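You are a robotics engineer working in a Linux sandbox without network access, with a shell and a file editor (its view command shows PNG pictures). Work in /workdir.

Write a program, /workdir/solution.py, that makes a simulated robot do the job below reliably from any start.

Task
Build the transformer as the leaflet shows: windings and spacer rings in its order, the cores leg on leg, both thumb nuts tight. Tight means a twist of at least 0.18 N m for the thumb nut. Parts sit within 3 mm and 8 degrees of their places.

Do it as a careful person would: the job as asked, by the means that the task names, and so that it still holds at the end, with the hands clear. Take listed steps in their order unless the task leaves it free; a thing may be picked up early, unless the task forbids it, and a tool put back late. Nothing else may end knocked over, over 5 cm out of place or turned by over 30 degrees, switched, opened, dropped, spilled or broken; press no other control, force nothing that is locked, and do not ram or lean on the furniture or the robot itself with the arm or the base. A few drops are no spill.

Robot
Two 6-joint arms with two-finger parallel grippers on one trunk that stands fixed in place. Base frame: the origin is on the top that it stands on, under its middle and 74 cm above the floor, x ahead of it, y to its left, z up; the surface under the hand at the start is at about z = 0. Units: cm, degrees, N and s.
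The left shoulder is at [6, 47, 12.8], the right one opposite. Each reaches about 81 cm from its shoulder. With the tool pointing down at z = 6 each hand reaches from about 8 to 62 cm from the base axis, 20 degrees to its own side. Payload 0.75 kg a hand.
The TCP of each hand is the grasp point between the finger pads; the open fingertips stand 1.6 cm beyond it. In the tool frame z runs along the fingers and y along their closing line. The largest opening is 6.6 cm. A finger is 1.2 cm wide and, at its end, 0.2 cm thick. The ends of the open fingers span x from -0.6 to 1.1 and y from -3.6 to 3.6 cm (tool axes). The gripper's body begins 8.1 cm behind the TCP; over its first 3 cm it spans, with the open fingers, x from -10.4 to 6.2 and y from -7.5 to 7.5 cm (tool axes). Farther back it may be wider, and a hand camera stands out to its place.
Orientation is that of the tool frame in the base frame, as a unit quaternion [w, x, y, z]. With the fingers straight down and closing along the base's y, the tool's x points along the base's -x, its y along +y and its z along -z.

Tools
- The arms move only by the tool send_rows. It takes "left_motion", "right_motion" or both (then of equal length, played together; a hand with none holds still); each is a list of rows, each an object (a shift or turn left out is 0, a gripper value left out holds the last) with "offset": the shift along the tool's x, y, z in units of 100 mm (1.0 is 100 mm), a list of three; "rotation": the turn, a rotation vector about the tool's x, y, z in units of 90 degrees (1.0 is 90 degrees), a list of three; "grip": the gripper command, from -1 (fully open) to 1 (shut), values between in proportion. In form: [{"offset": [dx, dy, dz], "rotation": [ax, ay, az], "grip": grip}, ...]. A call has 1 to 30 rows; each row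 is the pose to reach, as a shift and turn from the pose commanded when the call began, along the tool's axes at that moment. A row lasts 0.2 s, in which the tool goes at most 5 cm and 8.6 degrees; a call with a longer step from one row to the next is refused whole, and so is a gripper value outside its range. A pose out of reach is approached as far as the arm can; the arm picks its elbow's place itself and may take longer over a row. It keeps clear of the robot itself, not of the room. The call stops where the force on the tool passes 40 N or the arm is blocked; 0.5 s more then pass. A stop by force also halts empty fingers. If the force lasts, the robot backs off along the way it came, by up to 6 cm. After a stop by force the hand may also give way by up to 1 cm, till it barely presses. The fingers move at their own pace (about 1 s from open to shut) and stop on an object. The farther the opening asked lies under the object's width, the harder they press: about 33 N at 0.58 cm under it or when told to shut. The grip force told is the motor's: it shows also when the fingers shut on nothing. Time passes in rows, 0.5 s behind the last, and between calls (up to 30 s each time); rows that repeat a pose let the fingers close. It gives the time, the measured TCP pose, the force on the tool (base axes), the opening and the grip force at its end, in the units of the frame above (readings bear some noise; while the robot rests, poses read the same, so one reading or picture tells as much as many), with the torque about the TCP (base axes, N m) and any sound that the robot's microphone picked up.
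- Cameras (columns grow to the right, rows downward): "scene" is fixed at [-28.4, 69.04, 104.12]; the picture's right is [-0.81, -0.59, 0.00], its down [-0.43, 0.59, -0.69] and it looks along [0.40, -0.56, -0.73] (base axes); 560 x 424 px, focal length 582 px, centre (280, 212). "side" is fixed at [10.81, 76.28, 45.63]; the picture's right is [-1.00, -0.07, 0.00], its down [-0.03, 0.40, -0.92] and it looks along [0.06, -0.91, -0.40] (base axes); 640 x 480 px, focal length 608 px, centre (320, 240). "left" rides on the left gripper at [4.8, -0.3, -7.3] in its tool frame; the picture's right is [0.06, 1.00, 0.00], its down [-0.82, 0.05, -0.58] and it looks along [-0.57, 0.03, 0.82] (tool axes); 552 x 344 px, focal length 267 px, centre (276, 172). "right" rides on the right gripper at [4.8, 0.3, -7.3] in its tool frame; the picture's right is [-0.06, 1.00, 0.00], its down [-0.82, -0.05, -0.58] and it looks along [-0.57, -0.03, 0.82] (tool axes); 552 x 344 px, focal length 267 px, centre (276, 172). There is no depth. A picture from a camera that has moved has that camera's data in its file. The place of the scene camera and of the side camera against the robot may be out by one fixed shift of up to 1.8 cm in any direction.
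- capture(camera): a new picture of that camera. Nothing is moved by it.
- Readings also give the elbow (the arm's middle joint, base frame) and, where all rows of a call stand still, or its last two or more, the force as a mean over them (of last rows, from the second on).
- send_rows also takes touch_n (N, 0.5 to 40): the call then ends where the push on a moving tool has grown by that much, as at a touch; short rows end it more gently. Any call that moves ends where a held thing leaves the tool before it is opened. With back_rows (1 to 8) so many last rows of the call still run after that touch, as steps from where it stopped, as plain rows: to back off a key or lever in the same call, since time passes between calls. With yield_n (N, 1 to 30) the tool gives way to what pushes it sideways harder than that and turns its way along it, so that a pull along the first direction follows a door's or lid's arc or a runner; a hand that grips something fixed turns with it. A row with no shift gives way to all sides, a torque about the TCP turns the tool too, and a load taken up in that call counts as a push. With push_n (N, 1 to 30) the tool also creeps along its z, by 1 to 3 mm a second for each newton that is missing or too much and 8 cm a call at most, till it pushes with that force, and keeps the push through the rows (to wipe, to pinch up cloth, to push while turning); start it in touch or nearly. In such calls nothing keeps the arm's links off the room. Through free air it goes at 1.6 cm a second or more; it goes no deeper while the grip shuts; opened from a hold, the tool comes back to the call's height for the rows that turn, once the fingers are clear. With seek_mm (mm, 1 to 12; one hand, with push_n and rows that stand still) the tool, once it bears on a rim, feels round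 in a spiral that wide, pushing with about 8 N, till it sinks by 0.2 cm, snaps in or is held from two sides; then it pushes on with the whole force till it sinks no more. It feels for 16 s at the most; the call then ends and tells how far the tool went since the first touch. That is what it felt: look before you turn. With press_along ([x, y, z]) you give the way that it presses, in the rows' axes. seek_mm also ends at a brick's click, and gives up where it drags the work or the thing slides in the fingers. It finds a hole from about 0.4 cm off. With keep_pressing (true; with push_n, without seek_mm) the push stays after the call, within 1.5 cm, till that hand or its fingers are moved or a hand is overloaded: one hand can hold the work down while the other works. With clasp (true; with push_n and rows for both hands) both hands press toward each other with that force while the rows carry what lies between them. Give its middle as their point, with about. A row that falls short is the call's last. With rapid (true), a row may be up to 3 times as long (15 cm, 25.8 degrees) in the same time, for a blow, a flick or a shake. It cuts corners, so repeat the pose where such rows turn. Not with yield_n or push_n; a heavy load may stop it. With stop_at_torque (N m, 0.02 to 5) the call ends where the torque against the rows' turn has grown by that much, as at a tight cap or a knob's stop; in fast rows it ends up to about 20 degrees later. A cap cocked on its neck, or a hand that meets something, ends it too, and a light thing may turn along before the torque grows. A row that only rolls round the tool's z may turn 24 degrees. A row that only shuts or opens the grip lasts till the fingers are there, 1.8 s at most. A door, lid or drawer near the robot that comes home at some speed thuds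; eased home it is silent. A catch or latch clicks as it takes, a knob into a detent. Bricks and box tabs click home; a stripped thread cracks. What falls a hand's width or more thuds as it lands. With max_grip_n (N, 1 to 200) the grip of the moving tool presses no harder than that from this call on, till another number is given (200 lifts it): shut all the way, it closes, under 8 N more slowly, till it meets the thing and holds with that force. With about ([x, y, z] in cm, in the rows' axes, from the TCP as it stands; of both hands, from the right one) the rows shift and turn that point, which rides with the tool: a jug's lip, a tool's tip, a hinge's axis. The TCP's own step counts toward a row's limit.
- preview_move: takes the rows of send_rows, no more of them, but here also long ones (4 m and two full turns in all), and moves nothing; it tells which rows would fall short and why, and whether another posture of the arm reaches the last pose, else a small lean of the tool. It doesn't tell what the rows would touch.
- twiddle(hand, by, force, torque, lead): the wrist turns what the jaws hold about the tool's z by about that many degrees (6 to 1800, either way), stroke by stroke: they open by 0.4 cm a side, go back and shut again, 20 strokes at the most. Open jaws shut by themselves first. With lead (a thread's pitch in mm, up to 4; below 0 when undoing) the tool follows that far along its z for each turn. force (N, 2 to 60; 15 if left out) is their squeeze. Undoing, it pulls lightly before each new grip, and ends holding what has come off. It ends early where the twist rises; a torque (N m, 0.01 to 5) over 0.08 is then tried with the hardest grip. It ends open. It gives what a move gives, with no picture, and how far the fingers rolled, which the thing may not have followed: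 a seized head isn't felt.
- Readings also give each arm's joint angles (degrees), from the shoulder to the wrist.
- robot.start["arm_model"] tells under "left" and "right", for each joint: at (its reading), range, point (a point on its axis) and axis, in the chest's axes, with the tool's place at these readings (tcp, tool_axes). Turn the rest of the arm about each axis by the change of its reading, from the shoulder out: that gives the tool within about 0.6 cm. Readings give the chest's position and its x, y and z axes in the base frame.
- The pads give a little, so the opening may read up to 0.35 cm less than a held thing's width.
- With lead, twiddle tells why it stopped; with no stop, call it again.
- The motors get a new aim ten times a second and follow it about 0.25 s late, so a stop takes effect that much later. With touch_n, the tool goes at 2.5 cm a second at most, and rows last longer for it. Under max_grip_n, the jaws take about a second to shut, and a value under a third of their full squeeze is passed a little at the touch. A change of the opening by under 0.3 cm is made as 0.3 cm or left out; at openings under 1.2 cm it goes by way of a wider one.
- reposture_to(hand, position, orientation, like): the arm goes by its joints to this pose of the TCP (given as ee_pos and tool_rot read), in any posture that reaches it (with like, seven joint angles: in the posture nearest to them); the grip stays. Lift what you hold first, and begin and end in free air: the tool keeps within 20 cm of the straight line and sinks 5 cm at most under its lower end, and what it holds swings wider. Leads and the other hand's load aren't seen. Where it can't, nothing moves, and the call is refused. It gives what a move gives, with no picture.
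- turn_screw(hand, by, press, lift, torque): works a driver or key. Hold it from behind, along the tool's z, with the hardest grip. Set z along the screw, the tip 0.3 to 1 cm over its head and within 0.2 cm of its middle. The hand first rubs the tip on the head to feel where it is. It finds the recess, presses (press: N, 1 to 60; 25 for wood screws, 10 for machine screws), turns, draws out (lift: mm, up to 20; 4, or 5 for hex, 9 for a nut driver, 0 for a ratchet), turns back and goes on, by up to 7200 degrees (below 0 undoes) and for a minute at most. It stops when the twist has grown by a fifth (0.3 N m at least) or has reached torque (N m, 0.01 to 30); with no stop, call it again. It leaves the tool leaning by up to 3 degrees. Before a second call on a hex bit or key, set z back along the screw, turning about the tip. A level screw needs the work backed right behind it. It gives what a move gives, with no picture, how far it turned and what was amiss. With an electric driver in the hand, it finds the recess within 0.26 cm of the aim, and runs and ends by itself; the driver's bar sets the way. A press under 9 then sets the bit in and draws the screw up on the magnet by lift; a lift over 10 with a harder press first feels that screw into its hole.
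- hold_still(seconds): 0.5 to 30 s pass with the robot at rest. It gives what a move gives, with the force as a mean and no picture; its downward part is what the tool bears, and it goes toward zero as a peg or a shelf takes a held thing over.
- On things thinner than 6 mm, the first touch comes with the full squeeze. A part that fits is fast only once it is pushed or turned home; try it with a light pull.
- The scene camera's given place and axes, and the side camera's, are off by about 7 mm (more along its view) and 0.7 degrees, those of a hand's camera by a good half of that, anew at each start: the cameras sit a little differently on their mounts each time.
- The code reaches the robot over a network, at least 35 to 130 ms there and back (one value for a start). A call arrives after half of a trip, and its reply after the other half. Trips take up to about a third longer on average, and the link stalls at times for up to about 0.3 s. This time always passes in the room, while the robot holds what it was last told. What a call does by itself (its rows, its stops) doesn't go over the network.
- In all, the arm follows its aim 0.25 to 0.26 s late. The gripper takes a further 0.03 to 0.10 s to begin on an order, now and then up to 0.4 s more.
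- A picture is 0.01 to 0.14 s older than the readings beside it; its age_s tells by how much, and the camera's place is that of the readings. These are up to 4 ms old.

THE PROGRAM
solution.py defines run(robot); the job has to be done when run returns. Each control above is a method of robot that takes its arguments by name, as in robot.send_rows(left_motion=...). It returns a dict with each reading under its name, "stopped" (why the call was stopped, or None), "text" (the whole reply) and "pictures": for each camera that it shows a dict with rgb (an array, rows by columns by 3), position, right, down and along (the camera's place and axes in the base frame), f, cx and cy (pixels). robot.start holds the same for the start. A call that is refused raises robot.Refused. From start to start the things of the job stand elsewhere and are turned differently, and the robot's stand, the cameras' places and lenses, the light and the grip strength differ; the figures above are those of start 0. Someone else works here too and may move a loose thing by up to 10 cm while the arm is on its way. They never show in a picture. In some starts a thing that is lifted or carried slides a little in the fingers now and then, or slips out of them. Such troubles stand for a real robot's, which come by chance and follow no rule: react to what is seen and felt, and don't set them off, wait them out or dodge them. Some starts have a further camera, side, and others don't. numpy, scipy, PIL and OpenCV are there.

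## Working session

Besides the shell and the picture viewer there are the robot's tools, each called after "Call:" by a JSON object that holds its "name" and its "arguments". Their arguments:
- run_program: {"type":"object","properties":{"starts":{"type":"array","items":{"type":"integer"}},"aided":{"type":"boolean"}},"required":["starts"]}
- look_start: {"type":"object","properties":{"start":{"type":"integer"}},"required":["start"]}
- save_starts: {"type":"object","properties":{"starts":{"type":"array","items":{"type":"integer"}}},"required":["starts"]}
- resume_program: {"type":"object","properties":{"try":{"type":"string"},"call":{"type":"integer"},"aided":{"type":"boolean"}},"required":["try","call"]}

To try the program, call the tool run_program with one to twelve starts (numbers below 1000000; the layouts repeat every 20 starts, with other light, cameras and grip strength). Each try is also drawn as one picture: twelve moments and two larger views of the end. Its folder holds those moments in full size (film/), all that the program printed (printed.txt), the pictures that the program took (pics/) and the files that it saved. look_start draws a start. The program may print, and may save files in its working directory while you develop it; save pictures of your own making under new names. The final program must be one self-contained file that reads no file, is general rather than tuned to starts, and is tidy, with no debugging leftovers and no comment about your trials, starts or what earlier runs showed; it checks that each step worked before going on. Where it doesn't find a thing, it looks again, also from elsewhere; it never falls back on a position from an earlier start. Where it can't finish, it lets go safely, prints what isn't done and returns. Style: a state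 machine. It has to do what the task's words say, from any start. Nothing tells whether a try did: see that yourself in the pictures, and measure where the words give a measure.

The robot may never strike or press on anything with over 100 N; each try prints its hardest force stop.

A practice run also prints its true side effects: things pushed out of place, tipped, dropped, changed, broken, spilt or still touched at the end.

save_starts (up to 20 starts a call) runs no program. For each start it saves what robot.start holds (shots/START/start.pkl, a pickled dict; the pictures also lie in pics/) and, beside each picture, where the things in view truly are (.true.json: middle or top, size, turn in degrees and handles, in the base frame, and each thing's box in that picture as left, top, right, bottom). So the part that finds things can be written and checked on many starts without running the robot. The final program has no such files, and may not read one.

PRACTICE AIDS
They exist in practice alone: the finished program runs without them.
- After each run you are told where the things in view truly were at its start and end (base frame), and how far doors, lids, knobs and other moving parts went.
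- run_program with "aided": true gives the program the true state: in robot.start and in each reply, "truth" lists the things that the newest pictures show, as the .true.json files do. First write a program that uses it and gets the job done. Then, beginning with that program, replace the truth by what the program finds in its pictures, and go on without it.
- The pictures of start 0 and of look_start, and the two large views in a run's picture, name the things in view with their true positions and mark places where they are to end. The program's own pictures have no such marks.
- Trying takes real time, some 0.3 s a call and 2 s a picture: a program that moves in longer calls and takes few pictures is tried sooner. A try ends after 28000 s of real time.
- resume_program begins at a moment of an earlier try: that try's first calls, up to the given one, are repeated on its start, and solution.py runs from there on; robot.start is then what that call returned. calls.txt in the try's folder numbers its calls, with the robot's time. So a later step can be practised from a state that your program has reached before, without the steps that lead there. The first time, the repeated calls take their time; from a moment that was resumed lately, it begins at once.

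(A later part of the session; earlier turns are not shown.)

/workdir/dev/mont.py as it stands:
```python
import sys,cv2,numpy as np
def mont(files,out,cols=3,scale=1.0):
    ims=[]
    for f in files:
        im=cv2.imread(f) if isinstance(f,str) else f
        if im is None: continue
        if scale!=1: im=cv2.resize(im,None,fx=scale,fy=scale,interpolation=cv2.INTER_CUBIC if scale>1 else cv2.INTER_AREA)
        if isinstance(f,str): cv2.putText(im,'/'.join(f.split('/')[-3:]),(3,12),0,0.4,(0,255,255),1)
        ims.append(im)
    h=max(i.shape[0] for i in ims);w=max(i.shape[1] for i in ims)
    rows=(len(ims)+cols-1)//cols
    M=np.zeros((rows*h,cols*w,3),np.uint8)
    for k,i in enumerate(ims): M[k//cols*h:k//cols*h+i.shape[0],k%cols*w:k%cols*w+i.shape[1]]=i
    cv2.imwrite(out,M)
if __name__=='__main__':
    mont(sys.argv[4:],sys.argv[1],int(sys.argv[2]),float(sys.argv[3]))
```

```bash
cd /workdir; cat src/e_calib.py src/f_find.py src/g_bench.py
```

```text
# ---------------------------------------------------------------- calibration

class Calibration:
    """Finds the arms' errors from pictures of things that stand level and still.

    For each arm: six joint offsets, four joints' sag, and how the camera's mount is
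    shifted along the fingers and tilted about their tips.
    """

    SPREAD = np.r_[np.array([1.0, 1.2, 1.2, 4.0, 2.5, 3.5, 0.06, 0.06, 0.08, 0.08]) * DEG, 0.15, 0.35 * DEG, 0.35 * DEG]

    def __init__(self, arms):
        self.arms, self.marks, self.sightings = arms, [], []

    def new_mark(self, place):
        self.marks.append(place)
        return len(self.marks) - 1

    def add(self, sighting, mark):
        """Books a sighting, trusting it no more than the arm's readings and the shape's sizes deserve."""
        view = sighting.view
        fit = alike(sighting.shape, sighting.fit, inv(view.camera) @ self.marks[mark])
        ray = -inv(fit.pose)[:3, 3]
        size, tilt = (0.002, 0.1) if sighting.shape is BASE else (0.02, 3.0)
        modes = [np.r_[size * ray, 0, 0, 0]]
        for axis in np.eye(3):
            modes += [np.r_[0.04 * axis, 0, 0, 0], np.r_[np.cross(axis, ray), axis] * 0.08 * DEG,
                      np.r_[0, 0, 0, axis] * tilt * DEG]
        noise = np.array(modes).T @ np.array(modes)
        information = fit.information @ np.linalg.inv(np.eye(6) + noise @ fit.information)
        self.sightings.append((view.arm, view.q, fit.pose, information, mark))

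    def solve(self, rounds, tolerance=12.0):
        each = len(self.SPREAD)
        first_mark = each * len(self.arms)
        for _ in range(rounds):
            prior = np.r_[np.tile(self.SPREAD, len(self.arms)) ** -2, np.full(3 * len(self.marks), 1e-2)]
            H = np.diag(prior)
            b = -prior * np.r_[np.concatenate([arm.errors for arm in self.arms]), np.zeros(3 * len(self.marks))]
            for arm, q, seen, information, mark in self.sightings:
                place, tool = self.marks[mark], arm.true_pose(q)
                error = untwist(inv(tool @ arm.mount @ seen) @ place)
                joints = arm.chain.jacobian(q + arm.correction(q), place[:3, 3])
                lever = place[:3, 3] - apply(tool, TIPS)
                mount = [np.r_[tool[:3, 2], 0, 0, 0]] + [np.r_[np.cross(axis, lever), axis] for axis in tool[:3, :2].T]
                motions = np.column_stack([joints, (joints * arm.chain.weights(q))[:, 1:5], *mount])
                J = np.c_[-np.kron(np.eye(2), place[:3, :3].T) @ motions, np.eye(6)[:, [0, 1, 5]]]
                weight = information / (1 + error @ information @ error / tolerance)
                index = np.r_[each * self.arms.index(arm) + np.arange(each), first_mark + 3 * mark + np.arange(3)]
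                H[np.ix_(index, index)] += J.T @ weight @ J
                b[index] -= J.T @ weight @ error
            change = np.linalg.solve(H, b)
            for k, arm in enumerate(self.arms):
                arm.errors = arm.errors + change[each * k:each * (k + 1)]
            for k, (x, y, yaw) in enumerate(change[first_mark:].reshape(-1, 3)):
                self.marks[k] = self.marks[k] @ pose(rot_z(yaw), (x, y, 0))


# ---------------------------------------------------------------- finding things on the bench

CELL = 0.2
BENCH_X, BENCH_Y = np.arange(-12, 68, CELL), np.arange(-66, 56, CELL)
GRID = np.stack(np.meshgrid(BENCH_X, BENCH_Y, indexing='ij'), -1)
Sighting = collections.namedtuple('Sighting', 'score shape view fit')


def from_above(view, image, z):
    """An image laid onto the bench's grid at height z, and where that is seen well."""
    camera = view.camera
    lens = np.array([[view.f, 0, view.centre[0]], [0, view.f, view.centre[1]], [0, 0, 1]])
    corner = np.array([BENCH_X[0], BENCH_Y[0], z]) - camera[:3, 3]
    warp = lens @ camera[:3, :3].T @ np.c_[[0, CELL, 0], [CELL, 0, 0], corner]
    top, seen = [cv2.warpPerspective(a, warp, GRID.shape[1::-1], flags=cv2.WARP_INVERSE_MAP | cv2.INTER_LINEAR)
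                 for a in (image, 1 - view.hidden)]
    steep = (BENCH_X[:, None] - camera[0, 3]) ** 2 + (BENCH_Y - camera[1, 3]) ** 2 < (1.3 * corner[2]) ** 2
    return top, (seen > 0) & steep


def stencil(inside, around, yaw):
    """A filter on the bench's grid: the mean inside a thing less the mean around it."""
    x, y = np.mgrid[-38:39, -38:39] * CELL
    x, y = np.abs(x * math.cos(yaw) + y * math.sin(yaw)), np.abs(y * math.cos(yaw) - x * math.sin(yaw))
    inner, outer = inside(x, y), around(x, y)
    return (inner / inner.sum() - outer / outer.sum()).astype(np.float32)


def peaks(view, likeness, z, inside, around, yaws, least):
    """Places where a picture is more alike inside a stencil than around it, best first."""
    top, seen = from_above(view, likeness, z)
    if not seen.any():
        return []
    j, i, columns, rows = cv2.boundingRect(seen.astype(np.uint8))
    window = np.s_[i:i + rows, j:j + columns]
    top = (top * seen)[window]
    scores = [cv2.filter2D(top, -1, stencil(inside, around, yaw), borderType=cv2.BORDER_CONSTANT) for yaw in yaws]
    best, turn = np.max(scores, axis=0), np.argmax(scores, axis=0)
    found = np.argwhere((best > least) & (best == cv2.dilate(best, np.ones((15, 15), np.uint8))))
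    return sorted([(best[a, b], pose(rot_z(yaws[turn[a, b]]), (*GRID[window][a, b], 0))) for a, b in found],
                  key=lambda peak: -peak[0])


def within(x, y, length, width):
    return (x < length) & (y < width)


def base_guesses(view):
    """The base gives itself away by the thin dark frame of its pocket."""
    light = np.log(view.image.mean(2) + 10)
    grooves = np.clip(cv2.morphologyEx(light, cv2.MORPH_BLACKHAT, np.ones((11, 11), np.uint8)), 0, 0.8) / 0.8
    return peaks(view, grooves, 1.05, lambda x, y: within(x, y, 3.5, 1.6) & ~within(x, y, 3.0, 1.1),
                 lambda x, y: within(x, y, 2.5, 0.7) | within(x, y, 4.8, 3.0) & ~within(x, y, 4.0, 2.1),
                 np.arange(0, 180, 7.5) * DEG, 0.25)


def sight_base(view, guess):
    """Fits the base in a picture whose camera may still be some degrees off."""
    start = view.slide(BASE, [inv(view.camera) @ guess], 8)[0]
    fits = [view.fit(BASE, start @ pose(rot_y(a * DEG) @ rot_x(b * DEG)), info(1, 1, 2, 5, 5, 6), reaches=(8, 5, 3, 2, 2))
            for a, b in ((0, 0), (4, 0), (-4, 0), (0, 4), (0, -4))]
    fit = max(fits, key=lambda f: f.support)
    return Sighting(fit.support * min(1.0, fit.amount / 120), BASE, view, fit)


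def find_base(views):
    """All good sightings of the base in these pictures, best first."""
    guesses = sorted([(score, view, guess) for view in views for score, guess in base_guesses(view)],
                     key=lambda item: -item[0])
    found = sorted([sight_base(view, guess) for _, view, guess in guesses[:10]], key=lambda s: -s.score)
    return [s for s in found if s.score > 0.87 and apart(seen_at(s), seen_at(found[0])) < 9]


def seen_at(sighting):
    return sighting.view.camera @ sighting.fit.pose


def levelled(T, z=0.0):
    return pose(rot_z(yaw_of(T)), (T[0, 3], T[1, 3], z))


def alike(shape, fit, T):
    """The same fit, turned about the shape's own axis as near to T as its symmetry allows."""
    turn = yaw_of(inv(fit.pose) @ T)
    spin = rot_z(turn if shape.is_round else turn - wrap(turn, math.pi))
    both = np.kron(np.eye(2), spin)
    return fit._replace(pose=fit.pose @ pose(spin), information=both.T @ fit.information @ both)


def bench_colour(views):
    middle = (GRID[..., 0] > 12) & (GRID[..., 0] < 40) & (np.abs(GRID[..., 1]) < 28)
    tops = [from_above(view, view.image, 0) for view in views]
    return np.median(np.vstack([top[seen & middle] for top, seen in tops]), axis=0)


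def judge(view, shape, fit):
    """Scores a fit by its edges, the colours within and around it, and how much of it is in sight."""
    if fit.amount == 0:
        return Sighting(0.0, shape, view, fit)
    mask = view.covered(shape, fit.pose)
    core = grown(mask, -1) if grown(mask, -1).sum() > 0.3 * mask.sum() else mask
    band = grown(mask, 5) - grown(mask, 2)
    colour = view.mean(shape.colour, core)
    contrast = ramp(1 - view.mean(shape.colour, band) / (colour + 0.01), 0.1, 0.65)
    sight = view.shows(view.project(apply(fit.pose, shape.points))).mean()
    return Sighting(float(fit.support * ramp(colour, 0.1, 0.55) * contrast * ramp(sight, 0.2, 0.85)), shape, view, fit)


def sight_part(view, shape, guess, turn, reach):
    """Fits a part that stands level near guess, turned from it by up to turn degrees."""
    start = inv(view.camera) @ guess
    scale = view.f / max(start[2, 3], 5)
    turns = [0] if shape.is_round else np.linspace(-turn, turn, 1 + 2 * math.ceil(turn * DEG * shape.length * scale / 4))
    starts = view.slide(shape, [start @ pose(rot_z(t * DEG)) for t in turns], round(reach * scale))
    fits = [view.fit(shape, T, info(1, 1, 0.25, 0.6, 0.6, 10), reaches=(5, 3, 2, 2) if scale > 12 else (4, 2.5, 2))
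            for T in starts[:2]]
    return max([judge(view, shape, fit) for fit in fits], key=lambda s: s.score)


def part_sightings(view, shape, z, may_hold):
    """Everything in a picture that looks like this part, standing at height z in a place that may hold it."""
    wall = shape.width - (shape.bore or -1)
    yaws = [0.0] if shape.is_round else np.arange(0, 180, 60 / shape.length) * DEG
    guesses = peaks(view, view.colours[shape.colour], z + 0.6 * shape.height,
                    lambda x, y: (shape.outside(x, y) < 0) & (shape.outside(x, y) > -wall),
                    lambda x, y: (np.abs(shape.outside(x, y) - 0.9) < 0.5) | (shape.outside(x, y) < -wall - 0.4),
                    yaws, 0.2)
    guesses = [at_height(guess, z) for _, guess in guesses if may_hold(shape, at_height(guess, z))]
    found = [sight_part(view, shape, guess, 10 if shape is BAR else 40, 1.2) for guess in guesses[:6]]
    return [s for s in found if s.score > 0.35]


# ---------------------------------------------------------------- what stands where

class Thing:
    """A loose part. On the ribbed rest, the x of its place runs along the ribs."""

    def __init__(self, sighting):
        self.shape, self.place = sighting.shape, None
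        self.update(sighting)

    def update(self, sighting):
        seen = seen_at(sighting)
        self.on_rest = seen[2, 3] > REST_TOP / 2 and self.shape in (RED, SPACER)
        self.place = levelled(seen, REST_TOP if self.on_rest else 0.0)
        if self.on_rest:
            self.place[:3, :3] = rot_z(rib_direction(sighting.view, seen[:3, 3]))


def rib_direction(view, middle):
    x, y = np.mgrid[-4.5:4.5:0.1, -4.5:4.5:0.1]
    pixels = view.project(apply(inv(view.camera), np.dstack([x, y, 0 * x]) + middle))
    along_x, along_y = np.gradient(cv2.GaussianBlur(np.log(sample(view.image, pixels).mean(2) + 10), (0, 0), 1))
    used = (grown(view.shows(pixels), -3) > 0) & (np.abs(np.hypot(x, y) - 3.6) < 0.9)
    slope = (along_x + 1j * along_y)[used]
    return np.angle(np.sum(slope ** 2 / (np.abs(slope) + 0.02))) / 2 + math.pi / 2


def candidates(views, shape, bench):
    """Sightings of a part, gathered by place."""
    z = REST_TOP if shape in (RED, SPACER) else 0.0
    found, groups = [s for view in views for s in part_sightings(view, shape, z, bench.may_hold)], []
    for sighting in sorted(found, key=lambda s: -s.score):
        near = [group for group in groups if apart(seen_at(group[0]), seen_at(sighting)) < 2.5]
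        if near:
            near[0].append(sighting)
        else:
            groups.append([sighting])
    return groups


def merit(group):
    return 0.8 * group[0].score + 0.2 * (group[1].score if len(group) > 1 else 0.4)


def take_stock(views, wanted, taken, bench):
    """Gives each wanted part the place that suits it best, away from the places already taken."""
    groups = [group for shape in set(wanted) for group in candidates(views, shape, bench)
              if merit(group) > 0.4 and all(apart(seen_at(group[0]), place) > 2.5 for place in taken)]
    cores = [[group for group in groups if group[0].shape is shape] for shape in (LOWER_CORE, UPPER_CORE)]
    pairs = [pair for pair in itertools.product(*cores) if apart(seen_at(pair[0][0]), seen_at(pair[1][0])) > 2.5]
    best_pair = list(max(pairs, key=lambda pair: merit(pair[0]) + merit(pair[1]), default=()))
    chosen, wanted = [], list(wanted)
    for group in best_pair + sorted(groups, key=merit, reverse=True):
        if group[0].shape in wanted and all(apart(seen_at(group[0]), seen_at(other[0])) > 2.5 for other in chosen):
            wanted.remove(group[0].shape)
            chosen.append(group)
    return chosen


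def cells(points):
    index = np.rint((points[..., :2] - GRID[0, 0]) / CELL).astype(int)
    index = np.clip(index, 0, np.array(GRID.shape[:2]) - 1)
    return index[..., 0], index[..., 1]


def distances(place):
    return np.hypot(GRID[..., 0] - place[0], GRID[..., 1] - place[1])


def footprint(shape, place):
    """How far each cell of the grid lies outside a shape."""
    local = (GRID - place[:2, 3]) @ place[:2, :2]
    return shape.outside(local[..., 0], local[..., 1])


class Bench:
    """A height map of everything that the hands have to keep clear of."""

    LEAFLET_SLOPE, CLUTTER, WALL = 2.9, 6.0, 60.0

    def __init__(self, views):
        bare = np.zeros(GRID.shape[:2], bool)
        for view in views:
            top, seen = from_above(view, view.colours['bench'], 0)
            bare |= seen & (cv2.blur(top, (3, 3)) > 0.5)
        _, labels, sizes, _ = cv2.connectedComponentsWithStats(grown(grown(bare, -2), 2))
        self.floor = labels == 1 + sizes[1:, cv2.CC_STAT_AREA].argmax()
        self.rest = self.over_base = np.zeros_like(bare)
        self.heights = self.tight = self.loose = None

    @property
    def foot(self):
        """Where the bare bench ends ahead, for each y. The leaflets lean back from there."""
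        return BENCH_X[-1 - self.floor[::-1].argmax(0)] - np.where(self.floor.any(0), 0.5, 99)

    def may_hold(self, shape, place):
        """A part lies amid bare bench, or on the rest that does."""
        on_rest, circle = place[2, 3] > 0, np.linspace(0, 2 * math.pi, 40, endpoint=False)
        around = [np.c_[np.cos(circle) * (shape.length + gap), np.sin(circle) * (shape.width + gap), 0 * circle]
                  for gap in ((3, 4.5) if on_rest else (1.5, 2.5))]
        bare = self.floor[cells(apply(place, np.vstack(around)))].mean()
        return bare > (0.2 if on_rest else 0.62) and place[0, 3] < self.foot[cells(place[:3, 3])[1]]

    def account_for(self, base, things):
        """What the base and the parts cover is bench too, once they are gone."""
        self.floor |= footprint(BASE, base) < 1.5
        for thing in things:
            self.floor |= footprint(thing.shape, thing.place) < 1.5
        self.rest = np.any([distances(t.place[:2, 3]) < 13 for t in things if t.on_rest] + [self.rest], axis=0)

    def raise_map(self, base, things, shoulders):
        heights = np.where(self.floor, 0.0, np.where(self.rest, 0.5, self.CLUTTER))
        heights = np.where(GRID[..., 0] > self.foot, self.LEAFLET_SLOPE * (GRID[..., 0] - self.foot), heights)
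        heights[~self.floor & ((GRID[..., 0] > 58) | (np.abs(GRID[..., 1]) > 54) & (GRID[..., 0] > 18))] = self.WALL
        across = np.abs((GRID - base[:2, 3]) @ base[:2, 1])
        self.over_base = footprint(BASE, base) < 0.8
        solids = [(distances((0, 0)) < 3.2, self.WALL), (footprint(BASE, base) < 0, POCKET_TOP),
                  ((footprint(BASE, base) < -1) & (across < 2.1), STUD_TOP + 1.2)]
        solids += [(distances(shoulder) < 8, 18.0) for shoulder in shoulders]
        solids += [(footprint(t.shape, t.place) < 0, t.place[2, 3] + t.shape.height) for t in things]
        for where, height in solids:
            heights = np.maximum(heights, where * height)
        self.heights = heights.astype(np.float32)
        self.tight, self.loose = [cv2.dilate(self.heights, cv2.getStructuringElement(cv2.MORPH_ELLIPSE, (n, n)))
                                  for n in (5, 15)]

    def risk(self, points):
        """0 where points keep well clear, up to 1 where they come close, and infinite where they touch."""
        at, z = cells(points), np.maximum(points[:, 2], 0.55)
        if (z < self.tight[at]).any():
            return math.inf
        return float((z < self.loose[at]).any()) / 2 + float(((z < self.loose[at] + 1.5) & (self.loose[at] > 3)).any()) / 2
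```

```bash
cd /workdir; cat src/h_plan.py src/z_dev.py
```

```text
# ---------------------------------------------------------------- planning grasps and ways

CARRY = 10.8
LOOK_BACK = 6.0
Hold = collections.namedtuple('Hold', 'width tip entry')
HOLDS = {LOWER_CORE: Hold(2.16, 1.5, POCKET_TOP), FORMER: Hold(2.72, 2.6, 3.76),
         COPPER: Hold(4.2, 0.35, 6.0), TAPED: Hold(4.2, 0.3, 6.0), RED: Hold(4.2, 0.1, 6.0),
         SPACER: Hold(4.2, -0.15, 6.0), UPPER_CORE: Hold(2.19, 2.42, 5.88),
         BAR: Hold(1.96, 0.28, STUD_TOP), NUT: Hold(2.5, 0.4, STUD_TOP)}
Plan = collections.namedtuple('Plan', 'cost arm pitch turn landing')


def seats():
    """Where the foot of each part of the leaflet belongs, in the base's frame."""
    heights = [PLATE_TOP, PLATE_TOP + YOKE, PLATE_TOP + YOKE + FLANGE]
    for shape in LEAFLET_ORDER[2:6]:
        heights.append(heights[-1] + shape.height)
    heights += [PLATE_TOP + LOWER_CORE.height, PILLAR_TOP]
    return ([pose(p=(0, 0, z)) for z in heights]
            + [pose(p=(x, 0, PILLAR_TOP + BAR.height)) for x in (-STUD_X, STUD_X)])


def opening_for(shape):
    return min(6.6, HOLDS[shape].width + 2.2)


def grasp(shape, pitch, on_rest=False):
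    """The tool in the frame of a part; the fingers close along the part's y."""
    tip = HOLDS[shape].tip
    tip = tip if on_rest else max(tip, 0.08 + 0.45 * abs(math.sin(pitch)))
    T = hand_pose((0, 0, 0), 0, pitch)
    pad = (0.1 if shape is NUT else TIP_X, 0, TIP_Z - 0.3)
    return shifted(T, UP * (tip + 0.3 * math.cos(pitch)) - T[:3, :3] @ pad)


@functools.lru_cache(None)
def hand_points(opening):
    """Points on the gripper's skin, in the tool's frame."""
    points = []
    for back in (0, 0.7, 1.5, 2.5, 3.7, 5, 6.5, 8, 9.7):
        xs = np.linspace(-0.15 - 0.36 * back, 0.85 + 0.22 * back, 2 + int(back / 2))
        ys = [side * (opening / 2 + out) for side in (-1, 1) for out in (0, 0.2 + 0.42 * back)]
        points += itertools.product(xs, ys, [TIP_Z - back])
    points += itertools.product(np.linspace(-10.4, 6.2, 11), np.linspace(-7.5, 7.5, 10), [-8.1, -11.1])
    points += itertools.product((3.5, 5, 6.5), (-2, 0, 2), [-6.8])
    points += itertools.product((-6, 0, 6), (-5, 0, 5), [-16, -22])
    return np.array(points)


def body_points(shape):
    return np.array(list(itertools.product(np.linspace(-1, 1, 7) * shape.length, (-shape.width, 0, shape.width), [0])))


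def turns_of(shape, on_rest=False):
    """The turns of a part's frame that leave it looking the same, and the ribs clear of the fingers."""
    if on_rest:
        return np.array([0, -12, 12, -24, 24, 180, 168, 192, 156, 204]) * DEG
    return np.arange(0, 360, 15 if shape.is_round else 180) * DEG


def strain(arm, poses):
    """0 where the arm takes all these poses with ease, up to 1 near its limits, and infinite beyond."""
    if not all(arm.reaches(T, elbow=18 * DEG) for T in poses):
        return math.inf
    return float(not all(arm.reaches(T, elbow=35 * DEG, margin=18 * DEG) for T in poses))


def backed(T, by):
    return T @ pose(p=(0, 0, -by))


def pick_cost(bench, arm, thing, pitch, turn):
    T = thing.place @ pose(rot_z(turn)) @ grasp(thing.shape, pitch, thing.on_rest)
    cost = strain(arm, [T, backed(T, LOOK_BACK)])
    if cost < math.inf:
        cost += 2 * bench.risk(apply(T, hand_points(opening_for(thing.shape))))
        cost += bench.risk(apply(backed(T, LOOK_BACK), hand_points(6.6)))
        cost += abs(wrap(turn, math.pi)) * thing.on_rest + 0.05 * abs(arm.joints_for(T)[5])
    return cost


def landing_cost(bench, arm, shape, pitch, landing, entry):
    """Cost of lowering a part from the height entry to the pose landing."""
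    hold = grasp(shape, pitch)
    cost = strain(arm, [landing @ hold, at_height(landing, entry + 1) @ hold])
    if cost < math.inf:
        points = apply(landing @ hold, hand_points(6.6))
        cost += 2 * bench.risk(points[~bench.over_base[cells(points)]]) + 0.05 * abs(arm.joints_for(landing @ hold)[5])
    return cost


def landings(shape, seat):
    """The ways in which a part can be turned over its seat, and what each costs."""
    if shape is NUT:
        return [(0.0, seat @ pose(rot_z(turn))) for turn in turns_of(shape)]
    skews = (0, -20, 20, -35, 35) if shape.is_round else (0,)
    return [(abs(skew) / 25, seat @ pose(rot_z((half + skew) * DEG))) for skew in skews for half in (0, 180)]


def direct_plans(bench, arms, thing, seat):
    """Ways to take a thing to its seat in one hand, cheapest first."""
    plans = []
    for arm, pitch in itertools.product(arms, (0,) if thing.shape is NUT else (0, -10, 10, -20, 20, -30, 30)):
        land_cost, landing = min([(cost + landing_cost(bench, arm, thing.shape, pitch * DEG, T, HOLDS[thing.shape].entry), T)
                                  for cost, T in landings(thing.shape, seat)], key=lambda item: item[0])
        if land_cost < math.inf:
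            cost, turn = min((pick_cost(bench, arm, thing, pitch * DEG, turn), turn)
                             for turn in turns_of(thing.shape, thing.on_rest))
            plans.append(Plan(cost + land_cost + (pitch / 17) ** 2, arm, pitch * DEG, turn, landing))
    return sorted([plan for plan in plans if plan.cost < math.inf], key=lambda plan: plan.cost)


def leaned(arm, T):
    """T, leaning as little as will bring it within reach."""
    outward = T[:3, 3] - arm.chain.shoulder
    axis = np.cross(outward, UP) / flat(outward)
    for angle in (0, 4, 8, 13, 20, 28, -8, -16):
        U = pose(rot(axis * angle * DEG) @ T[:3, :3], T[:3, 3])
        if arm.reaches(U, elbow=22 * DEG):
            return U
    return T


def way(bench, arm, goal, points):
    """Poses that lead up, across and down to goal, with these points of the tool clear of everything."""
    start, side = arm.tool, arm.chain.sign
    hubs = [[], *([hand_pose((x, side * y, 22), yaw)] for x, y in ((24, 20), (28, 30), (22, 8))
                  for yaw in (yaw_of(start), yaw_of(goal)))]
    for allowed, extra, hub in itertools.product((0.1, 1.1), (0, 5), hubs):
        ends = [leaned(arm, shifted(T, UP * rise)) if rise > 0.2 else T
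                for T in (start, goal) for rise in [CARRY + extra - apply(T, points)[:, 2].min()]]
        corners = [ends[0], *hub, ends[1]]
        path = [q for a, b in zip(corners, corners[1:]) for q in arm.line(a, b, 2.0)]
        if all(arm.chain.allows(q, elbow=16 * DEG, margin=3 * DEG) and bench.risk(apply(arm.true_pose(q), points)) < allowed
               for q in path):
            return corners + [goal]
    raise Trouble('no clear way for the %s hand' % arm.side)


def facing(camera, target, yaw=0.0):
    """The tool pose that puts the camera at one place, with the other in the part of its picture that is free."""
    direction = np.subtract(target, camera) / np.linalg.norm(np.subtract(target, camera))
    axis = np.cross(-UP, direction)
    tilt = rot(axis / (np.linalg.norm(axis) + 1e-9) * math.acos(-direction[2]))
    R = tilt @ hand_pose((0, 0, 0), yaw, 13 * DEG)[:3, :3]
    return pose(R, camera - R @ (4.8, 0, -7.3))


def outlooks(bench, arm, target, manners):
    """Tool poses that show target: each turned, drawn towards the arm and aimed beyond it as its manner says."""
    outward = (target - arm.chain.shoulder) * (1, 1, 0) / flat(target - arm.chain.shoulder)
    for turn, near, beyond in manners:
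        for back in sorted(np.arange(-20, 44, 4), key=lambda back: abs(back - near)):
            T = facing(target - outward * back + UP * 28, target + outward * beyond,
                       math.atan2(outward[1], outward[0]) + turn * DEG)
            if strain(arm, [T]) == 0 and bench.risk(apply(shifted(T, -2 * UP), hand_points(6.6))) == 0:
                yield T
                break


def parking(arm):
    return hand_pose((34, 40 * arm.chain.sign, 26))


def relay_plan(bench, arms, thing, seat):
    """A way to put a thing down on bare bench from where one hand can take it to its seat."""
    shape = thing.shape
    room = cv2.distanceTransform((bench.heights == 0).astype(np.uint8), cv2.DIST_L2, 5) * CELL
    spots = GRID[::15, ::15][room[::15, ::15] > shape.length + 2.8]
    spots = sorted(spots, key=lambda p: flat(p - (22, 0)) + 0.3 * flat(p - seat[:2, 3]))[:40]
    picks = [Plan(cost + (pitch / 17) ** 2, arm, pitch * DEG, turn, None)
             for arm, pitch in itertools.product(arms, (0, -10, 10, -20, 20, -30, 30, -42, 42))
             for cost, turn in [min((pick_cost(bench, arm, thing, pitch * DEG, turn), turn)
                                    for turn in turns_of(shape, thing.on_rest))] if cost < math.inf]
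    best = Plan(math.inf, None, 0, 0, None)
    for rank, spot in enumerate(spots):
        for yaw in np.arange(0, 180, 180 if shape.is_round else 45) * DEG:
            moved = copy.copy(thing)
            moved.place, moved.on_rest = pose(rot_z(yaw), (*spot, 0)), False
            toll = 2 + 0.05 * rank
            puts = [plan._replace(cost=plan.cost + toll + pick_cost(bench, plan.arm, moved, plan.pitch, turn),
                                  landing=moved.place @ pose(rot_z(turn)))
                    for plan in sorted(picks, key=lambda plan: plan.cost)[:3] if plan.cost + toll < best.cost
                    for turn in turns_of(shape)[::3 if shape.is_round else 1]]
            put = min(puts, key=lambda plan: plan.cost, default=best)
            onward = direct_plans(bench, arms, moved, seat) if put.cost < best.cost else []
            if onward and put.cost + onward[0].cost < best.cost:
                best = put._replace(cost=put.cost + onward[0].cost)
    return best


import pickle, time, os, glob
np.set_printoptions(precision=2, suppress=True, linewidth=200)
CALLS = [0]
def say(*a):
    with open('log.txt', 'a') as f: print(*a, file=f)
def log_move(arm, reply, cut, astray):
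    if cut or astray: say('   !', arm.side, 'astray' if astray else '', reply['stopped'], [l for l in reply['text'].split('\n') if 'reach' in l or 'leant' in l])
def draw(v,items,scale=3,crop=True,gamma=.7):
    im=cv2.resize(((v.rgb[:,:,::-1]/255.)**gamma*255).astype(np.uint8),None,fx=scale,fy=scale,interpolation=cv2.INTER_CUBIC);A=[]
    for k,(sh,T,*o) in enumerate(items):
        E=v.edges(sh,T,o[0] if o else ())
        for p in E.pixels: cv2.circle(im,tuple(np.rint(((p+.5)*scale-.5)*16).astype(int)),int(5*scale),[(0,255,0),(255,0,255),(255,255,0)][k%3],-1,cv2.LINE_AA,4)
        A.append(E.pixels)
    A=np.vstack(A) if A else []
    if crop and len(A):
        a=np.maximum((A.min(0)-12)*scale,0).astype(int);b=((A.max(0)+12)*scale).astype(int);im=im[a[1]:b[1],a[0]:b[0]]
    return im
class Pk(pickle.Pickler):
    def persistent_id(self, o):
        if isinstance(o, Counted): return 'robot'
        if isinstance(o, (type, Shape)):
            return next((k for k, v in globals().items() if v is o), None)
        if isinstance(o, View) and self.lean:
            for k in ('colours', 'grain'): o.__dict__.pop(k, None)
    lean = True
def dump(o, f):
    with open(f, 'wb') as h: Pk(h).dump(o)
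def load(f, robot=None):
    class Un(pickle.Unpickler):
        def persistent_load(self, k): return robot if k == 'robot' else globals()[k]
    return Un(open(f, 'rb')).load()
class Counted:
    def __init__(self, robot): self._r = robot; self.start = robot.start; self.Refused = robot.Refused
    def __getattr__(self, k):
        f = getattr(self._r, k)
        def g(**a):
            CALLS[0] += 1
            r = f(**a)
            if 'truth' in r and k == 'capture': TRUTH[:] = r['truth']
            return r
        return g
TRUTH = []
NOTES = [0]
def note(label, view, items):
    t0 = time.process_time(); NOTES[0] += 1; os.makedirs('n', exist_ok=True)
    v = copy.copy(view); v.image = None
    dump((v, items, list(TRUTH)), 'n/%03d_%s.pkl' % (NOTES[0], label))
def snapshot(job, state):
    say('[%d] %s' % (CALLS[0], state.__name__))
    os.makedirs('s', exist_ok=True)
    if state.__name__ in ('calibrate', 'stock'): dump((job, state.__name__), 's/%d.pkl' % CALLS[0])
    else:
        j = copy.copy(job); j.views = []
        if job.bench is not None:
            j.bench = copy.copy(job.bench); j.bench.heights = j.bench.tight = j.bench.loose = None
        dump((j, state.__name__), 's/%d_%s.pkl' % (CALLS[0], state.__name__))
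RESUME = None
def resumed(robot, job, state):
    robot = Counted(robot)
    if RESUME:
        job, name = load(RESUME, robot); CALLS[0] = int(os.path.basename(RESUME).split('_')[0].split('.')[0])
        job.__dict__.setdefault('troubles', [])
        if job.bench is not None: job.map_without(job.thing if job.held is not None else None)
        return job, getattr(job, name)
    job = Job(robot)
    return job, job.survey
```

```bash
cd /workdir; cat src/i_job.py; cat dev/lib.py dev/show.py
```

```text
# ---------------------------------------------------------------- the job

GRIP_FORCE = 24
SURVEY = ((30, 52), (28, 44), (26, 36), (24, 28), (22, 20), (21, 12), (20, 4))
ALL_ROUND = ((-130, 8, 0), (-65, -4, 0), (0, 16, 0), (65, -4, 0), (130, 8, 0))
SWEEP = ((0, 8, -9), (0, 4, 0), (0, 0, 9))


class Job:
    """The state machine. Each state does one step and returns the state that comes next."""

    def __init__(self, robot):
        self.robot = robot
        self.arms = [Arm(robot, 'left'), Arm(robot, 'right')]
        self.calibration = Calibration(self.arms)
        self.views, self.things, self.built, self.troubles = [], [], [], []
        self.bench = self.base = self.thing = self.plan = self.held = None

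    # ------------------------------------------------------------ helpers

    @property
    def shape(self):
        return LEAFLET_ORDER[len(self.built)]

    @property
    def seat(self):
        """Where the next part belongs, in the base's frame: around the part that guides it."""
        seat = seats()[len(self.built)]
        if 0 < len(self.built) < LEAFLET_ORDER.index(BAR):
            guide = self.built[min(1, len(self.built) - 1)][1]
            seat = pose(self.built[0][1][:3, :3], (*guide[:2, 3], seat[2, 3]))
        return seat

    def map_without(self, thing):
        self.bench.raise_map(self.base, [t for t in self.things if t is not thing], [a.chain.shoulder for a in self.arms])

    def travel(self, arm, goal):
        points = hand_points(round(arm.width))
        if self.held is not None and arm is self.plan.arm:
            points = np.vstack([points, apply(self.held, body_points(self.thing.shape))])
        corners = [goal] if apart(arm.tool, goal) < 2 and arm.tool[2, 3] > 12 < goal[2, 3] else way(self.bench, arm, goal, points)
        arm.move(*[T for corner in corners for T in (corner, corner)], step=3.5)

    def make_room_for(self, arm):
        for other in self.arms:
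            if other is not arm and apart(other.tool, parking(other)) > 3:
                self.travel(other, parking(other))

    def rise(self, arm):
        """Opens the fingers and lifts them straight out of whatever they stand in."""
        if arm.tool[2, 3] < 12:
            arm.move(leaned(arm, shifted(arm.tool, UP * 2)), leaned(arm, at_height(arm.tool, max(12.5, arm.tool[2, 3] + 2))), step=1.5)
        if arm.width < 6.3:
            arm.grip(6.6)

    def in_hand(self, arm):
        return [] if self.held is None else [(self.thing.shape, inv(arm.mount) @ self.held)]

    # ------------------------------------------------------------ looking round

    def survey(self):
        for arm in self.arms:
            arm.move(parking(arm))
        for arm, y in zip(self.arms, (15, -24)):
            views = []
            for x, target in SURVEY:
                arm.move(facing(np.array([x, y, 36.0]), (target, y, 0)), step=4)
                views.append(arm.look())
            arm.move(parking(arm), step=4)
            arm.finger_mount = find_mount(views)
            self.views += [view.hide_fingers() for view in views]
            arm.bench_colour = bench_colour(views)
        return self.calibrate

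    def book_base(self, sighting):
        self.calibration.add(sighting, 0)
        self.calibration.solve(3, 1e4)
        self.base = self.calibration.marks[0]

    def calibrate(self):
        found = find_base(self.views)
        if not found:
            raise Trouble('the base is not to be seen')
        self.calibration.new_mark(levelled(seen_at(found[0])))
        for sighting in found:
            self.book_base(sighting)
        for arm in sorted(self.arms, key=lambda a: flat(a.chain.shoulder - self.base[:3, 3])):
            self.bench = Bench(self.views)
            self.map_without(None)
            self.make_room_for(arm)
            for goal in outlooks(self.bench, arm, self.base[:3, 3] + UP, ALL_ROUND):
                self.travel(arm, goal)
                found = find_base([arm.look().hide_fingers()])
                say('look', arm.side, goal[:3, 3], [round(s.score, 2) for s in found])  #DEV
                for sighting in found[:1]:
                    self.book_base(sighting)
        self.calibration.solve(4)
        return self.stock

    def stock(self):
        self.bench = Bench(self.views)
        for group in take_stock(self.views, LEAFLET_ORDER, [self.base], self.bench):
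            thing = Thing(group[0])
            mark = self.calibration.new_mark(thing.place)
            for s in group:
                if s.score > 0.75:
                    self.calibration.add(s, mark)
            self.things.append(thing)
        self.calibration.solve(4)
        self.base = self.calibration.marks[0]
        for thing, place in zip(self.things, self.calibration.marks[1:]):
            thing.place = pose(thing.place[:3, :3], place[:3, 3])
        self.bench = Bench(self.views)
        self.bench.account_for(self.base, self.things)
        say('errors', [a.errors / np.r_[[DEG] * 10, 1, DEG, DEG] for a in self.arms], 'base', self.base[:2, 3], yaw_of(self.base) / DEG)  #DEV
        say([(t.shape.name, t.place[:3, 3].round(1).tolist()) for t in self.things])  #DEV
        return self.choose

    # ------------------------------------------------------------ picking

    def choose(self):
        if len(self.built) == len(LEAFLET_ORDER):
            return self.finish
        options = []
        for thing in [t for t in self.things if t.shape is self.shape]:
            self.map_without(thing)
            plans = direct_plans(self.bench, self.arms, thing, self.base @ self.seat)[:1]
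            if not plans or plans[0].cost > 3:
                plans.append(relay_plan(self.bench, self.arms, thing, self.base @ self.seat))
            options += [(plan, thing) for plan in plans if plan.cost < math.inf]
        if not options:
            raise Trouble('no hand can get at the %s' % self.shape.name)
        self.plan, self.thing = min(options, key=lambda option: option[0].cost)
        say('PLAN', self.shape.name, self.plan.arm.side, 'cost %.1f pitch %.0f' % (self.plan.cost, self.plan.pitch / DEG), self.plan.landing[:3, 3])  #DEV
        return self.approach

    def grasp_pose(self):
        thing, plan = self.thing, self.plan
        return thing.place @ pose(rot_z(plan.turn)) @ grasp(thing.shape, plan.pitch, thing.on_rest)

    def approach(self):
        arm, thing = self.plan.arm, self.thing
        self.map_without(None)
        self.make_room_for(arm)
        self.travel(arm, backed(self.grasp_pose(), LOOK_BACK))
        if arm.width < 6.3:
            arm.grip(6.6)
        view = arm.look().hide_fingers()
        sighting = sight_part(view, thing.shape, thing.place, 8 if thing.shape is BAR else 20, 1.5)
        say(' close %.2f' % sighting.score, untwist(inv(thing.place) @ seen_at(sighting)) / [1, 1, 1, DEG, DEG, DEG])  #DEV
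        note('close', view, [(thing.shape, sighting.fit.pose)])  #DEV
        if sighting.score < 0.4:
            raise Trouble('the %s is not where it was' % thing.shape.name)
        turn = 0.0 if thing.shape.is_round else wrap(yaw_of(seen_at(sighting)) - yaw_of(thing.place), math.pi)
        thing.place = pose(rot_z(turn) @ thing.place[:3, :3], (*seen_at(sighting)[:2, 3], thing.place[2, 3]))
        return self.pick

    def pick(self):
        arm, thing, goal = self.plan.arm, self.thing, self.grasp_pose()
        arm.move(backed(goal, 4), backed(goal, 0.5), step=1.0, grip=grip_for(opening_for(thing.shape)))
        ok = arm.settle(goal, side=0.09, height=0.08, tilt=1.0, yaw=0.8, tries=5)
        arm.grip(0, GRIP_FORCE)
        say(' pick', ok, arm.miss(goal, (0, 0, 1.5))[:3], 'width', arm.width, 'force', arm.reply[arm.side + '_finger_force'])  #DEV
        if not -0.5 < arm.width - HOLDS[thing.shape].width < 0.15:
            raise Trouble('the fingers missed the %s' % thing.shape.name)
        self.held = inv(arm.tool) @ thing.place @ pose(rot_z(self.plan.turn))
        self.held[1, 3] = 0.0
        self.map_without(thing)
        arm.move(leaned(arm, shifted(goal, UP * 4)), step=1.0)
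        self.measure_held(arm.look().hide_fingers(), info(0.2, 0.08, 0.1, 0.7, 3, 3))
        return self.carry if self.plan.landing[2, 3] > 0 else self.put_down

    def measure_held(self, view, spread):
        arm, shape = view.arm, self.thing.shape
        fit = view.fit(shape, inv(arm.mount) @ self.held, spread)
        say(' held %.2f %.0f' % (fit.support, fit.amount), untwist(inv(self.held) @ arm.mount @ fit.pose) / [1, 1, 1, DEG, DEG, DEG])  #DEV
        note('held', view, [(shape, fit.pose)])  #DEV
        if fit.support < 0.5:
            raise Trouble('the %s does not sit in the fingers' % shape.name)
        self.held = arm.mount @ fit.pose

    def put_down(self):
        arm, thing = self.plan.arm, self.thing
        goal = self.plan.landing @ grasp(thing.shape, self.plan.pitch)
        self.travel(arm, shifted(goal, UP * 2))
        arm.move(goal, step=0.5)
        thing.place, thing.on_rest = levelled(arm.tool @ self.held), False
        arm.grip(opening_for(thing.shape))
        self.held = None
        arm.move(backed(goal, LOOK_BACK), step=1.5)
        return self.choose

    # ------------------------------------------------------------ placing

    def measure_base(self, view, reach=0, built=None):
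        """The base's pose as this arm sees it."""
        body = Assembly([(BASE, np.eye(4))] + (built or self.built))
        start, others = inv(view.camera) @ self.base, self.in_hand(view.arm)
        start = view.slide(body, [start], reach, others)[0] if reach else start
        fit = view.fit(body, start, info(0.5, 0.5, 0.2, 0.4, 0.4, 3), others)
        seen = view.camera @ fit.pose
        say(' base %.2f %.0f' % (fit.support, fit.amount), untwist(inv(self.base) @ seen) / [1, 1, 1, DEG, DEG, DEG])  #DEV
        note('base', view, [(body, fit.pose, others)])  #DEV
        if fit.support < 0.6:
            raise Trouble('the base is not where it was')
        self.base = levelled(seen)
        return seen

    def tool_over(self, base, z):
        """The tool pose that holds the part upright over its seat, with its foot at height z."""
        seat = base @ at_height(self.seat, z)
        turn = yaw_of(inv(seat) @ self.plan.landing)
        turn = turn if self.shape.is_round else turn - wrap(turn, math.pi)
        return seat @ pose(rot_z(turn)) @ inv(self.held)

    def carry(self):
        arm = self.plan.arm
        self.travel(arm, leaned(arm, self.tool_over(self.base, CARRY)))
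        self.measure_base(arm.look().hide_fingers(), 25)
        return self.insert

    def insert(self):
        arm, shape, entry = self.plan.arm, self.shape, HOLDS[self.shape].entry
        arm.move(leaned(arm, self.tool_over(self.base, max(entry + 1, CARRY - 1))), self.tool_over(self.base, entry + 0.7), step=1.2)
        view = arm.look().hide_fingers()
        self.measure_held(view, info(0.06, 0.03, 0.05, 0.3, 1, 1))
        base = self.measure_base(view)
        foot = self.held[:3, 3]
        ok = arm.settle(self.tool_over(base, entry + 0.25), foot, side=0.04, height=0.12, tilt=0.8, yaw=0.5)
        say(' settled', ok, arm.miss(self.tool_over(base, entry + 0.25), foot) / [1, 1, 1, DEG, DEG, DEG])  #DEV
        floor = self.seat[2, 3] + 0.12 + max(0.0, -HOLDS[shape].tip)
        if shape is NUT:
            arm.move(self.tool_over(base, entry - 0.4), step=0.3, learn=False)
            say(' nut', arm.miss(self.tool_over(base, entry), foot))  #DEV
            return self.screw
        self.lower(self.tool_over(base, max(floor, entry - 0.6)))
        if floor < entry - 0.6:
            self.lower(self.tool_over(base, floor))
        return self.release

    def lower(self, goal):
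        """Lowers the held part to goal; where it lands on a rim, feels round for the way in."""
        arm, foot = self.plan.arm, self.held[:3, 3]
        arm.move(goal, step=0.4, learn=False)
        for radius in (0.08, 0.13, 0.2, 0):
            above = -arm.miss(goal, foot)[2]
            say('  lower', arm.miss(goal, foot) / [1, 1, 1, DEG, DEG, DEG], arm.reply[arm.side + '_force'])  #DEV
            if above < 0.25:
                return
            if not radius:
                raise Trouble('the %s does not go in' % self.shape.name)
            pressed = shifted(goal, UP * max(0.0, above - 0.5))
            circle = [shifted(pressed, (radius * math.cos(a), radius * math.sin(a), 0)) for a in np.arange(0, 361, 60) * DEG]
            arm.move(*[T for T in circle + [goal] for _ in range(2)], learn=False)

    def release(self):
        arm = self.plan.arm
        arm.grip(opening_for(self.shape))
        self.held = None
        return self.check

    def check(self):
        """Looks whether the part sits in its place, and where exactly it and its guide have come to rest."""
        arm, shape = self.plan.arm, self.shape
        self.rise(arm)
        self.travel(arm, leaned(arm, at_height(self.base @ pose(rot_z(yaw_of(inv(self.base) @ self.plan.landing))) @ hand_pose((1, 0, 0)), 12.5)))
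        view = arm.look().hide_fingers()
        built = self.built + [(shape, self.seat)]
        base = inv(view.camera) @ self.measure_base(view, 6, built)
        for k in sorted({min(1, len(built) - 1), len(built) - 1}):
            part, at = built[k]
            others = [(BASE, base)] + [(other, base @ T) for j, (other, T) in enumerate(built) if j != k]
            fit = view.fit(part, base @ at, info(0.1, 0.1, 0.1, 0.5, 0.5, 2), others, reaches=(3.5, 2.5, 2))
            colour = view.mean(part.colour, grown(view.covered(part, fit.pose, others), -1))
            say(' check', part.name, '%.2f %.0f col %.2f' % (fit.support, fit.amount, colour), untwist(inv(base @ at) @ fit.pose) / [1, 1, 1, DEG, DEG, DEG])  #DEV
            if part is shape and (fit.support < 0.6 or colour < 0.3):
                raise Trouble('the %s is not in its place' % shape.name)
            fit = view.fit(part, base @ at, info(0.1, 0.1, 0.01, 0.1, 0.1, 2), others, reaches=(3.5, 2.5, 2))
            built[k] = (part, levelled(inv(base) @ fit.pose, at[2, 3]))
        self.built = built
        self.things.remove(self.thing)
        return self.choose

    def screw(self):
        arm = self.plan.arm
        reply = self.robot.twiddle(hand=arm.side, by=1800, force=15, torque=0.3, lead=1.0)
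        say(reply['text'])  #DEV
        return None

    # ------------------------------------------------------------ when a step fails

    def recover(self):
        arm = self.plan.arm
        arm.grip(opening_for(self.thing.shape))
        self.held = None
        self.rise(arm)
        return self.search

    def dropped(self):
        arm = self.plan.arm
        self.thing.place, self.thing.on_rest, self.held = levelled(arm.tool), False, None
        arm.grip(opening_for(self.thing.shape))
        return self.check if apart(arm.tool, self.base @ self.seat) < 2 else self.recover

    def search(self):
        arm, thing, views = self.plan.arm, self.thing, []
        for goal in outlooks(self.bench, arm, thing.place[:3, 3], SWEEP):
            self.travel(arm, goal)
            views.append(arm.look().hide_fingers())
        taken = [self.base] + [t.place for t in self.things if t is not thing]
        found = take_stock(views, [thing.shape], taken, self.bench)
        if not found:
            raise Trouble('the %s is not to be found' % thing.shape.name)
        thing.update(found[0][0])
        say(' found', thing.place[:3, 3], merit(found[0]))  #DEV
        self.bench.account_for(self.base, self.things)
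        return self.choose

    def finish(self):
        for arm in self.arms:
            self.travel(arm, parking(arm))
        return None


def run(robot):
    job = Job(robot)  #FINAL
    state = job.survey  #FINAL
    job, state = resumed(robot, None, None)  #DEV
    while state:
        snapshot(job, state)  #DEV
        try:
            state = state()
        except Trouble as trouble:
            say('TROUBLE', trouble)  #DEV
            if len(job.troubles) < 5:
                job.troubles.append(trouble.args)
                if job.held is not None and job.plan.arm.width < HOLDS[job.thing.shape].width - 0.6:
                    state = job.dropped
                    continue
                if state in (job.approach, job.pick, job.check):
                    state = job.recover
                    continue
            print('Not done:', trouble)
            return
import glob,pickle,sys,json,os,time
sys.path.insert(0,'/workdir/dev')
for f in sorted(glob.glob('/workdir/src/*.py')): exec(compile(open(f).read(),f,'exec'))
from mont import mont
def say(*a): print(*a)
def truth(s):
    T={}
    for f in glob.glob(f'/workdir/shots/{s}/pics/*.true.json'):
        d=json.load(open(f));d=d if isinstance(d,list) else d.get('things',[])
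        for t in d:
            T[(t['name'],tuple(t['centre']))]=t
    return list(T.values())
def survey(s):
    L=pickle.load(open(glob.glob(f'/workdir/runs/01[67]_start{s}/log.pkl')[0],'rb'))
    class Rb: start=L[0]
    arms={k:Arm(Rb,k) for k in('left','right')};V=[]
    for k,A in arms.items():
        W=[];M=[]
        for e in L[1:]:
            if e['side']==k: A.read(e['reply']);W.append(View(e['p'],A));M.append(inv(A.reading)@camera_pose(e['p']))
        A.mount=M[0]@twist(np.mean([untwist(inv(M[0])@m) for m in M],0));A.mount=find_mount(W)
        V+=[v.hide_fingers() for v in W]
    return list(arms.values()),V
def calibrated(s):
    f=f'/workdir/dev/cal{s}.pkl';arms,V=survey(s)
    for a in arms: a.bench_colour=bench_colour([v for v in V if v.arm is a])
    if os.path.exists(f):
        E,B=pickle.load(open(f,'rb'))
        for a,e in zip(arms,E):a.errors=e
        return arms,V,B
    F=find_base(V);C=Calibration(arms);m=C.new_mark(levelled(seen_at(F[0])))
    for x in F: C.add(x.view,BASE,alike(BASE,x.fit,inv(x.view.camera)@C.marks[m]),m)
    C.solve(3,1e4);C.solve(4)
    pickle.dump(([a.errors for a in arms],C.marks[m]),open(f,'wb'));return arms,V,C.marks[m]
NAMES={'coil former':FORMER,'copper winding':COPPER,'taped winding':TAPED,'red winding':RED,'spacer ring':SPACER,'thumb nut':NUT,'clamp bar':BAR}
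def true_parts(s):
    out=[]
    for t in truth(s):
        sh=(UPPER_CORE if t['tilt']>90 else LOWER_CORE) if t['name']=='ferrite core' else NAMES.get(t['name'])
        if sh: out.append((sh,pose(rot_z(t['yaw']*DEG),[*t['centre'][:2],1.4 if sh in(RED,SPACER) else 0])))
    return out

def noted(f):
    v,items,T=load(f);v.image=cv2.GaussianBlur(v.rgb.astype(np.float32),(0,0),.6);return v,items,T
def state(d,name,k=-1):
    fs=sorted(glob.glob(f'/workdir/runs/{d}*/s/*{name}*'),key=lambda f:int(re.findall(r'\d+',os.path.basename(f))[0]));return load(fs[k])[0]
import re
def pic_view(f,arm,width=6.6):
    p=json.load(open(f[:-4]+'.json'));p['rgb']=cv2.imread(f)[:,:,::-1].copy()
    S=pickle.load(open('/workdir/shots/1/start.pkl','rb'))
    class Rb: start=S
    M=inv(Arm(Rb,arm.side).reading)@camera_pose(S['pictures'][arm.side])
    arm.note(camera_pose(p)@inv(M));arm.width=width;return View(p,arm).hide_fingers()
# usage: show.py RUNDIR scale cols n1 n2 ...   (notes drawn)
exec(open('/workdir/dev/lib.py').read())
d=glob.glob('/workdir/runs/'+sys.argv[1]+'*')[0];ims=[]
for k in sys.argv[4:]:
    for f in sorted(glob.glob(f'{d}/n/{int(k):03d}_*' if k.isdigit() else f'{d}/n/*{k}*')):
        v,items,_=noted(f);sc=float(sys.argv[2]);im=draw(v,items,sc,False)[:int(260*sc),int(90*sc):int(462*sc)].copy()
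        cv2.putText(im,os.path.basename(f)[:-4],(3,14),0,.5,(0,255,255),1);ims.append(im)
mont(ims,'/tmp/a.png',int(sys.argv[3]))
```

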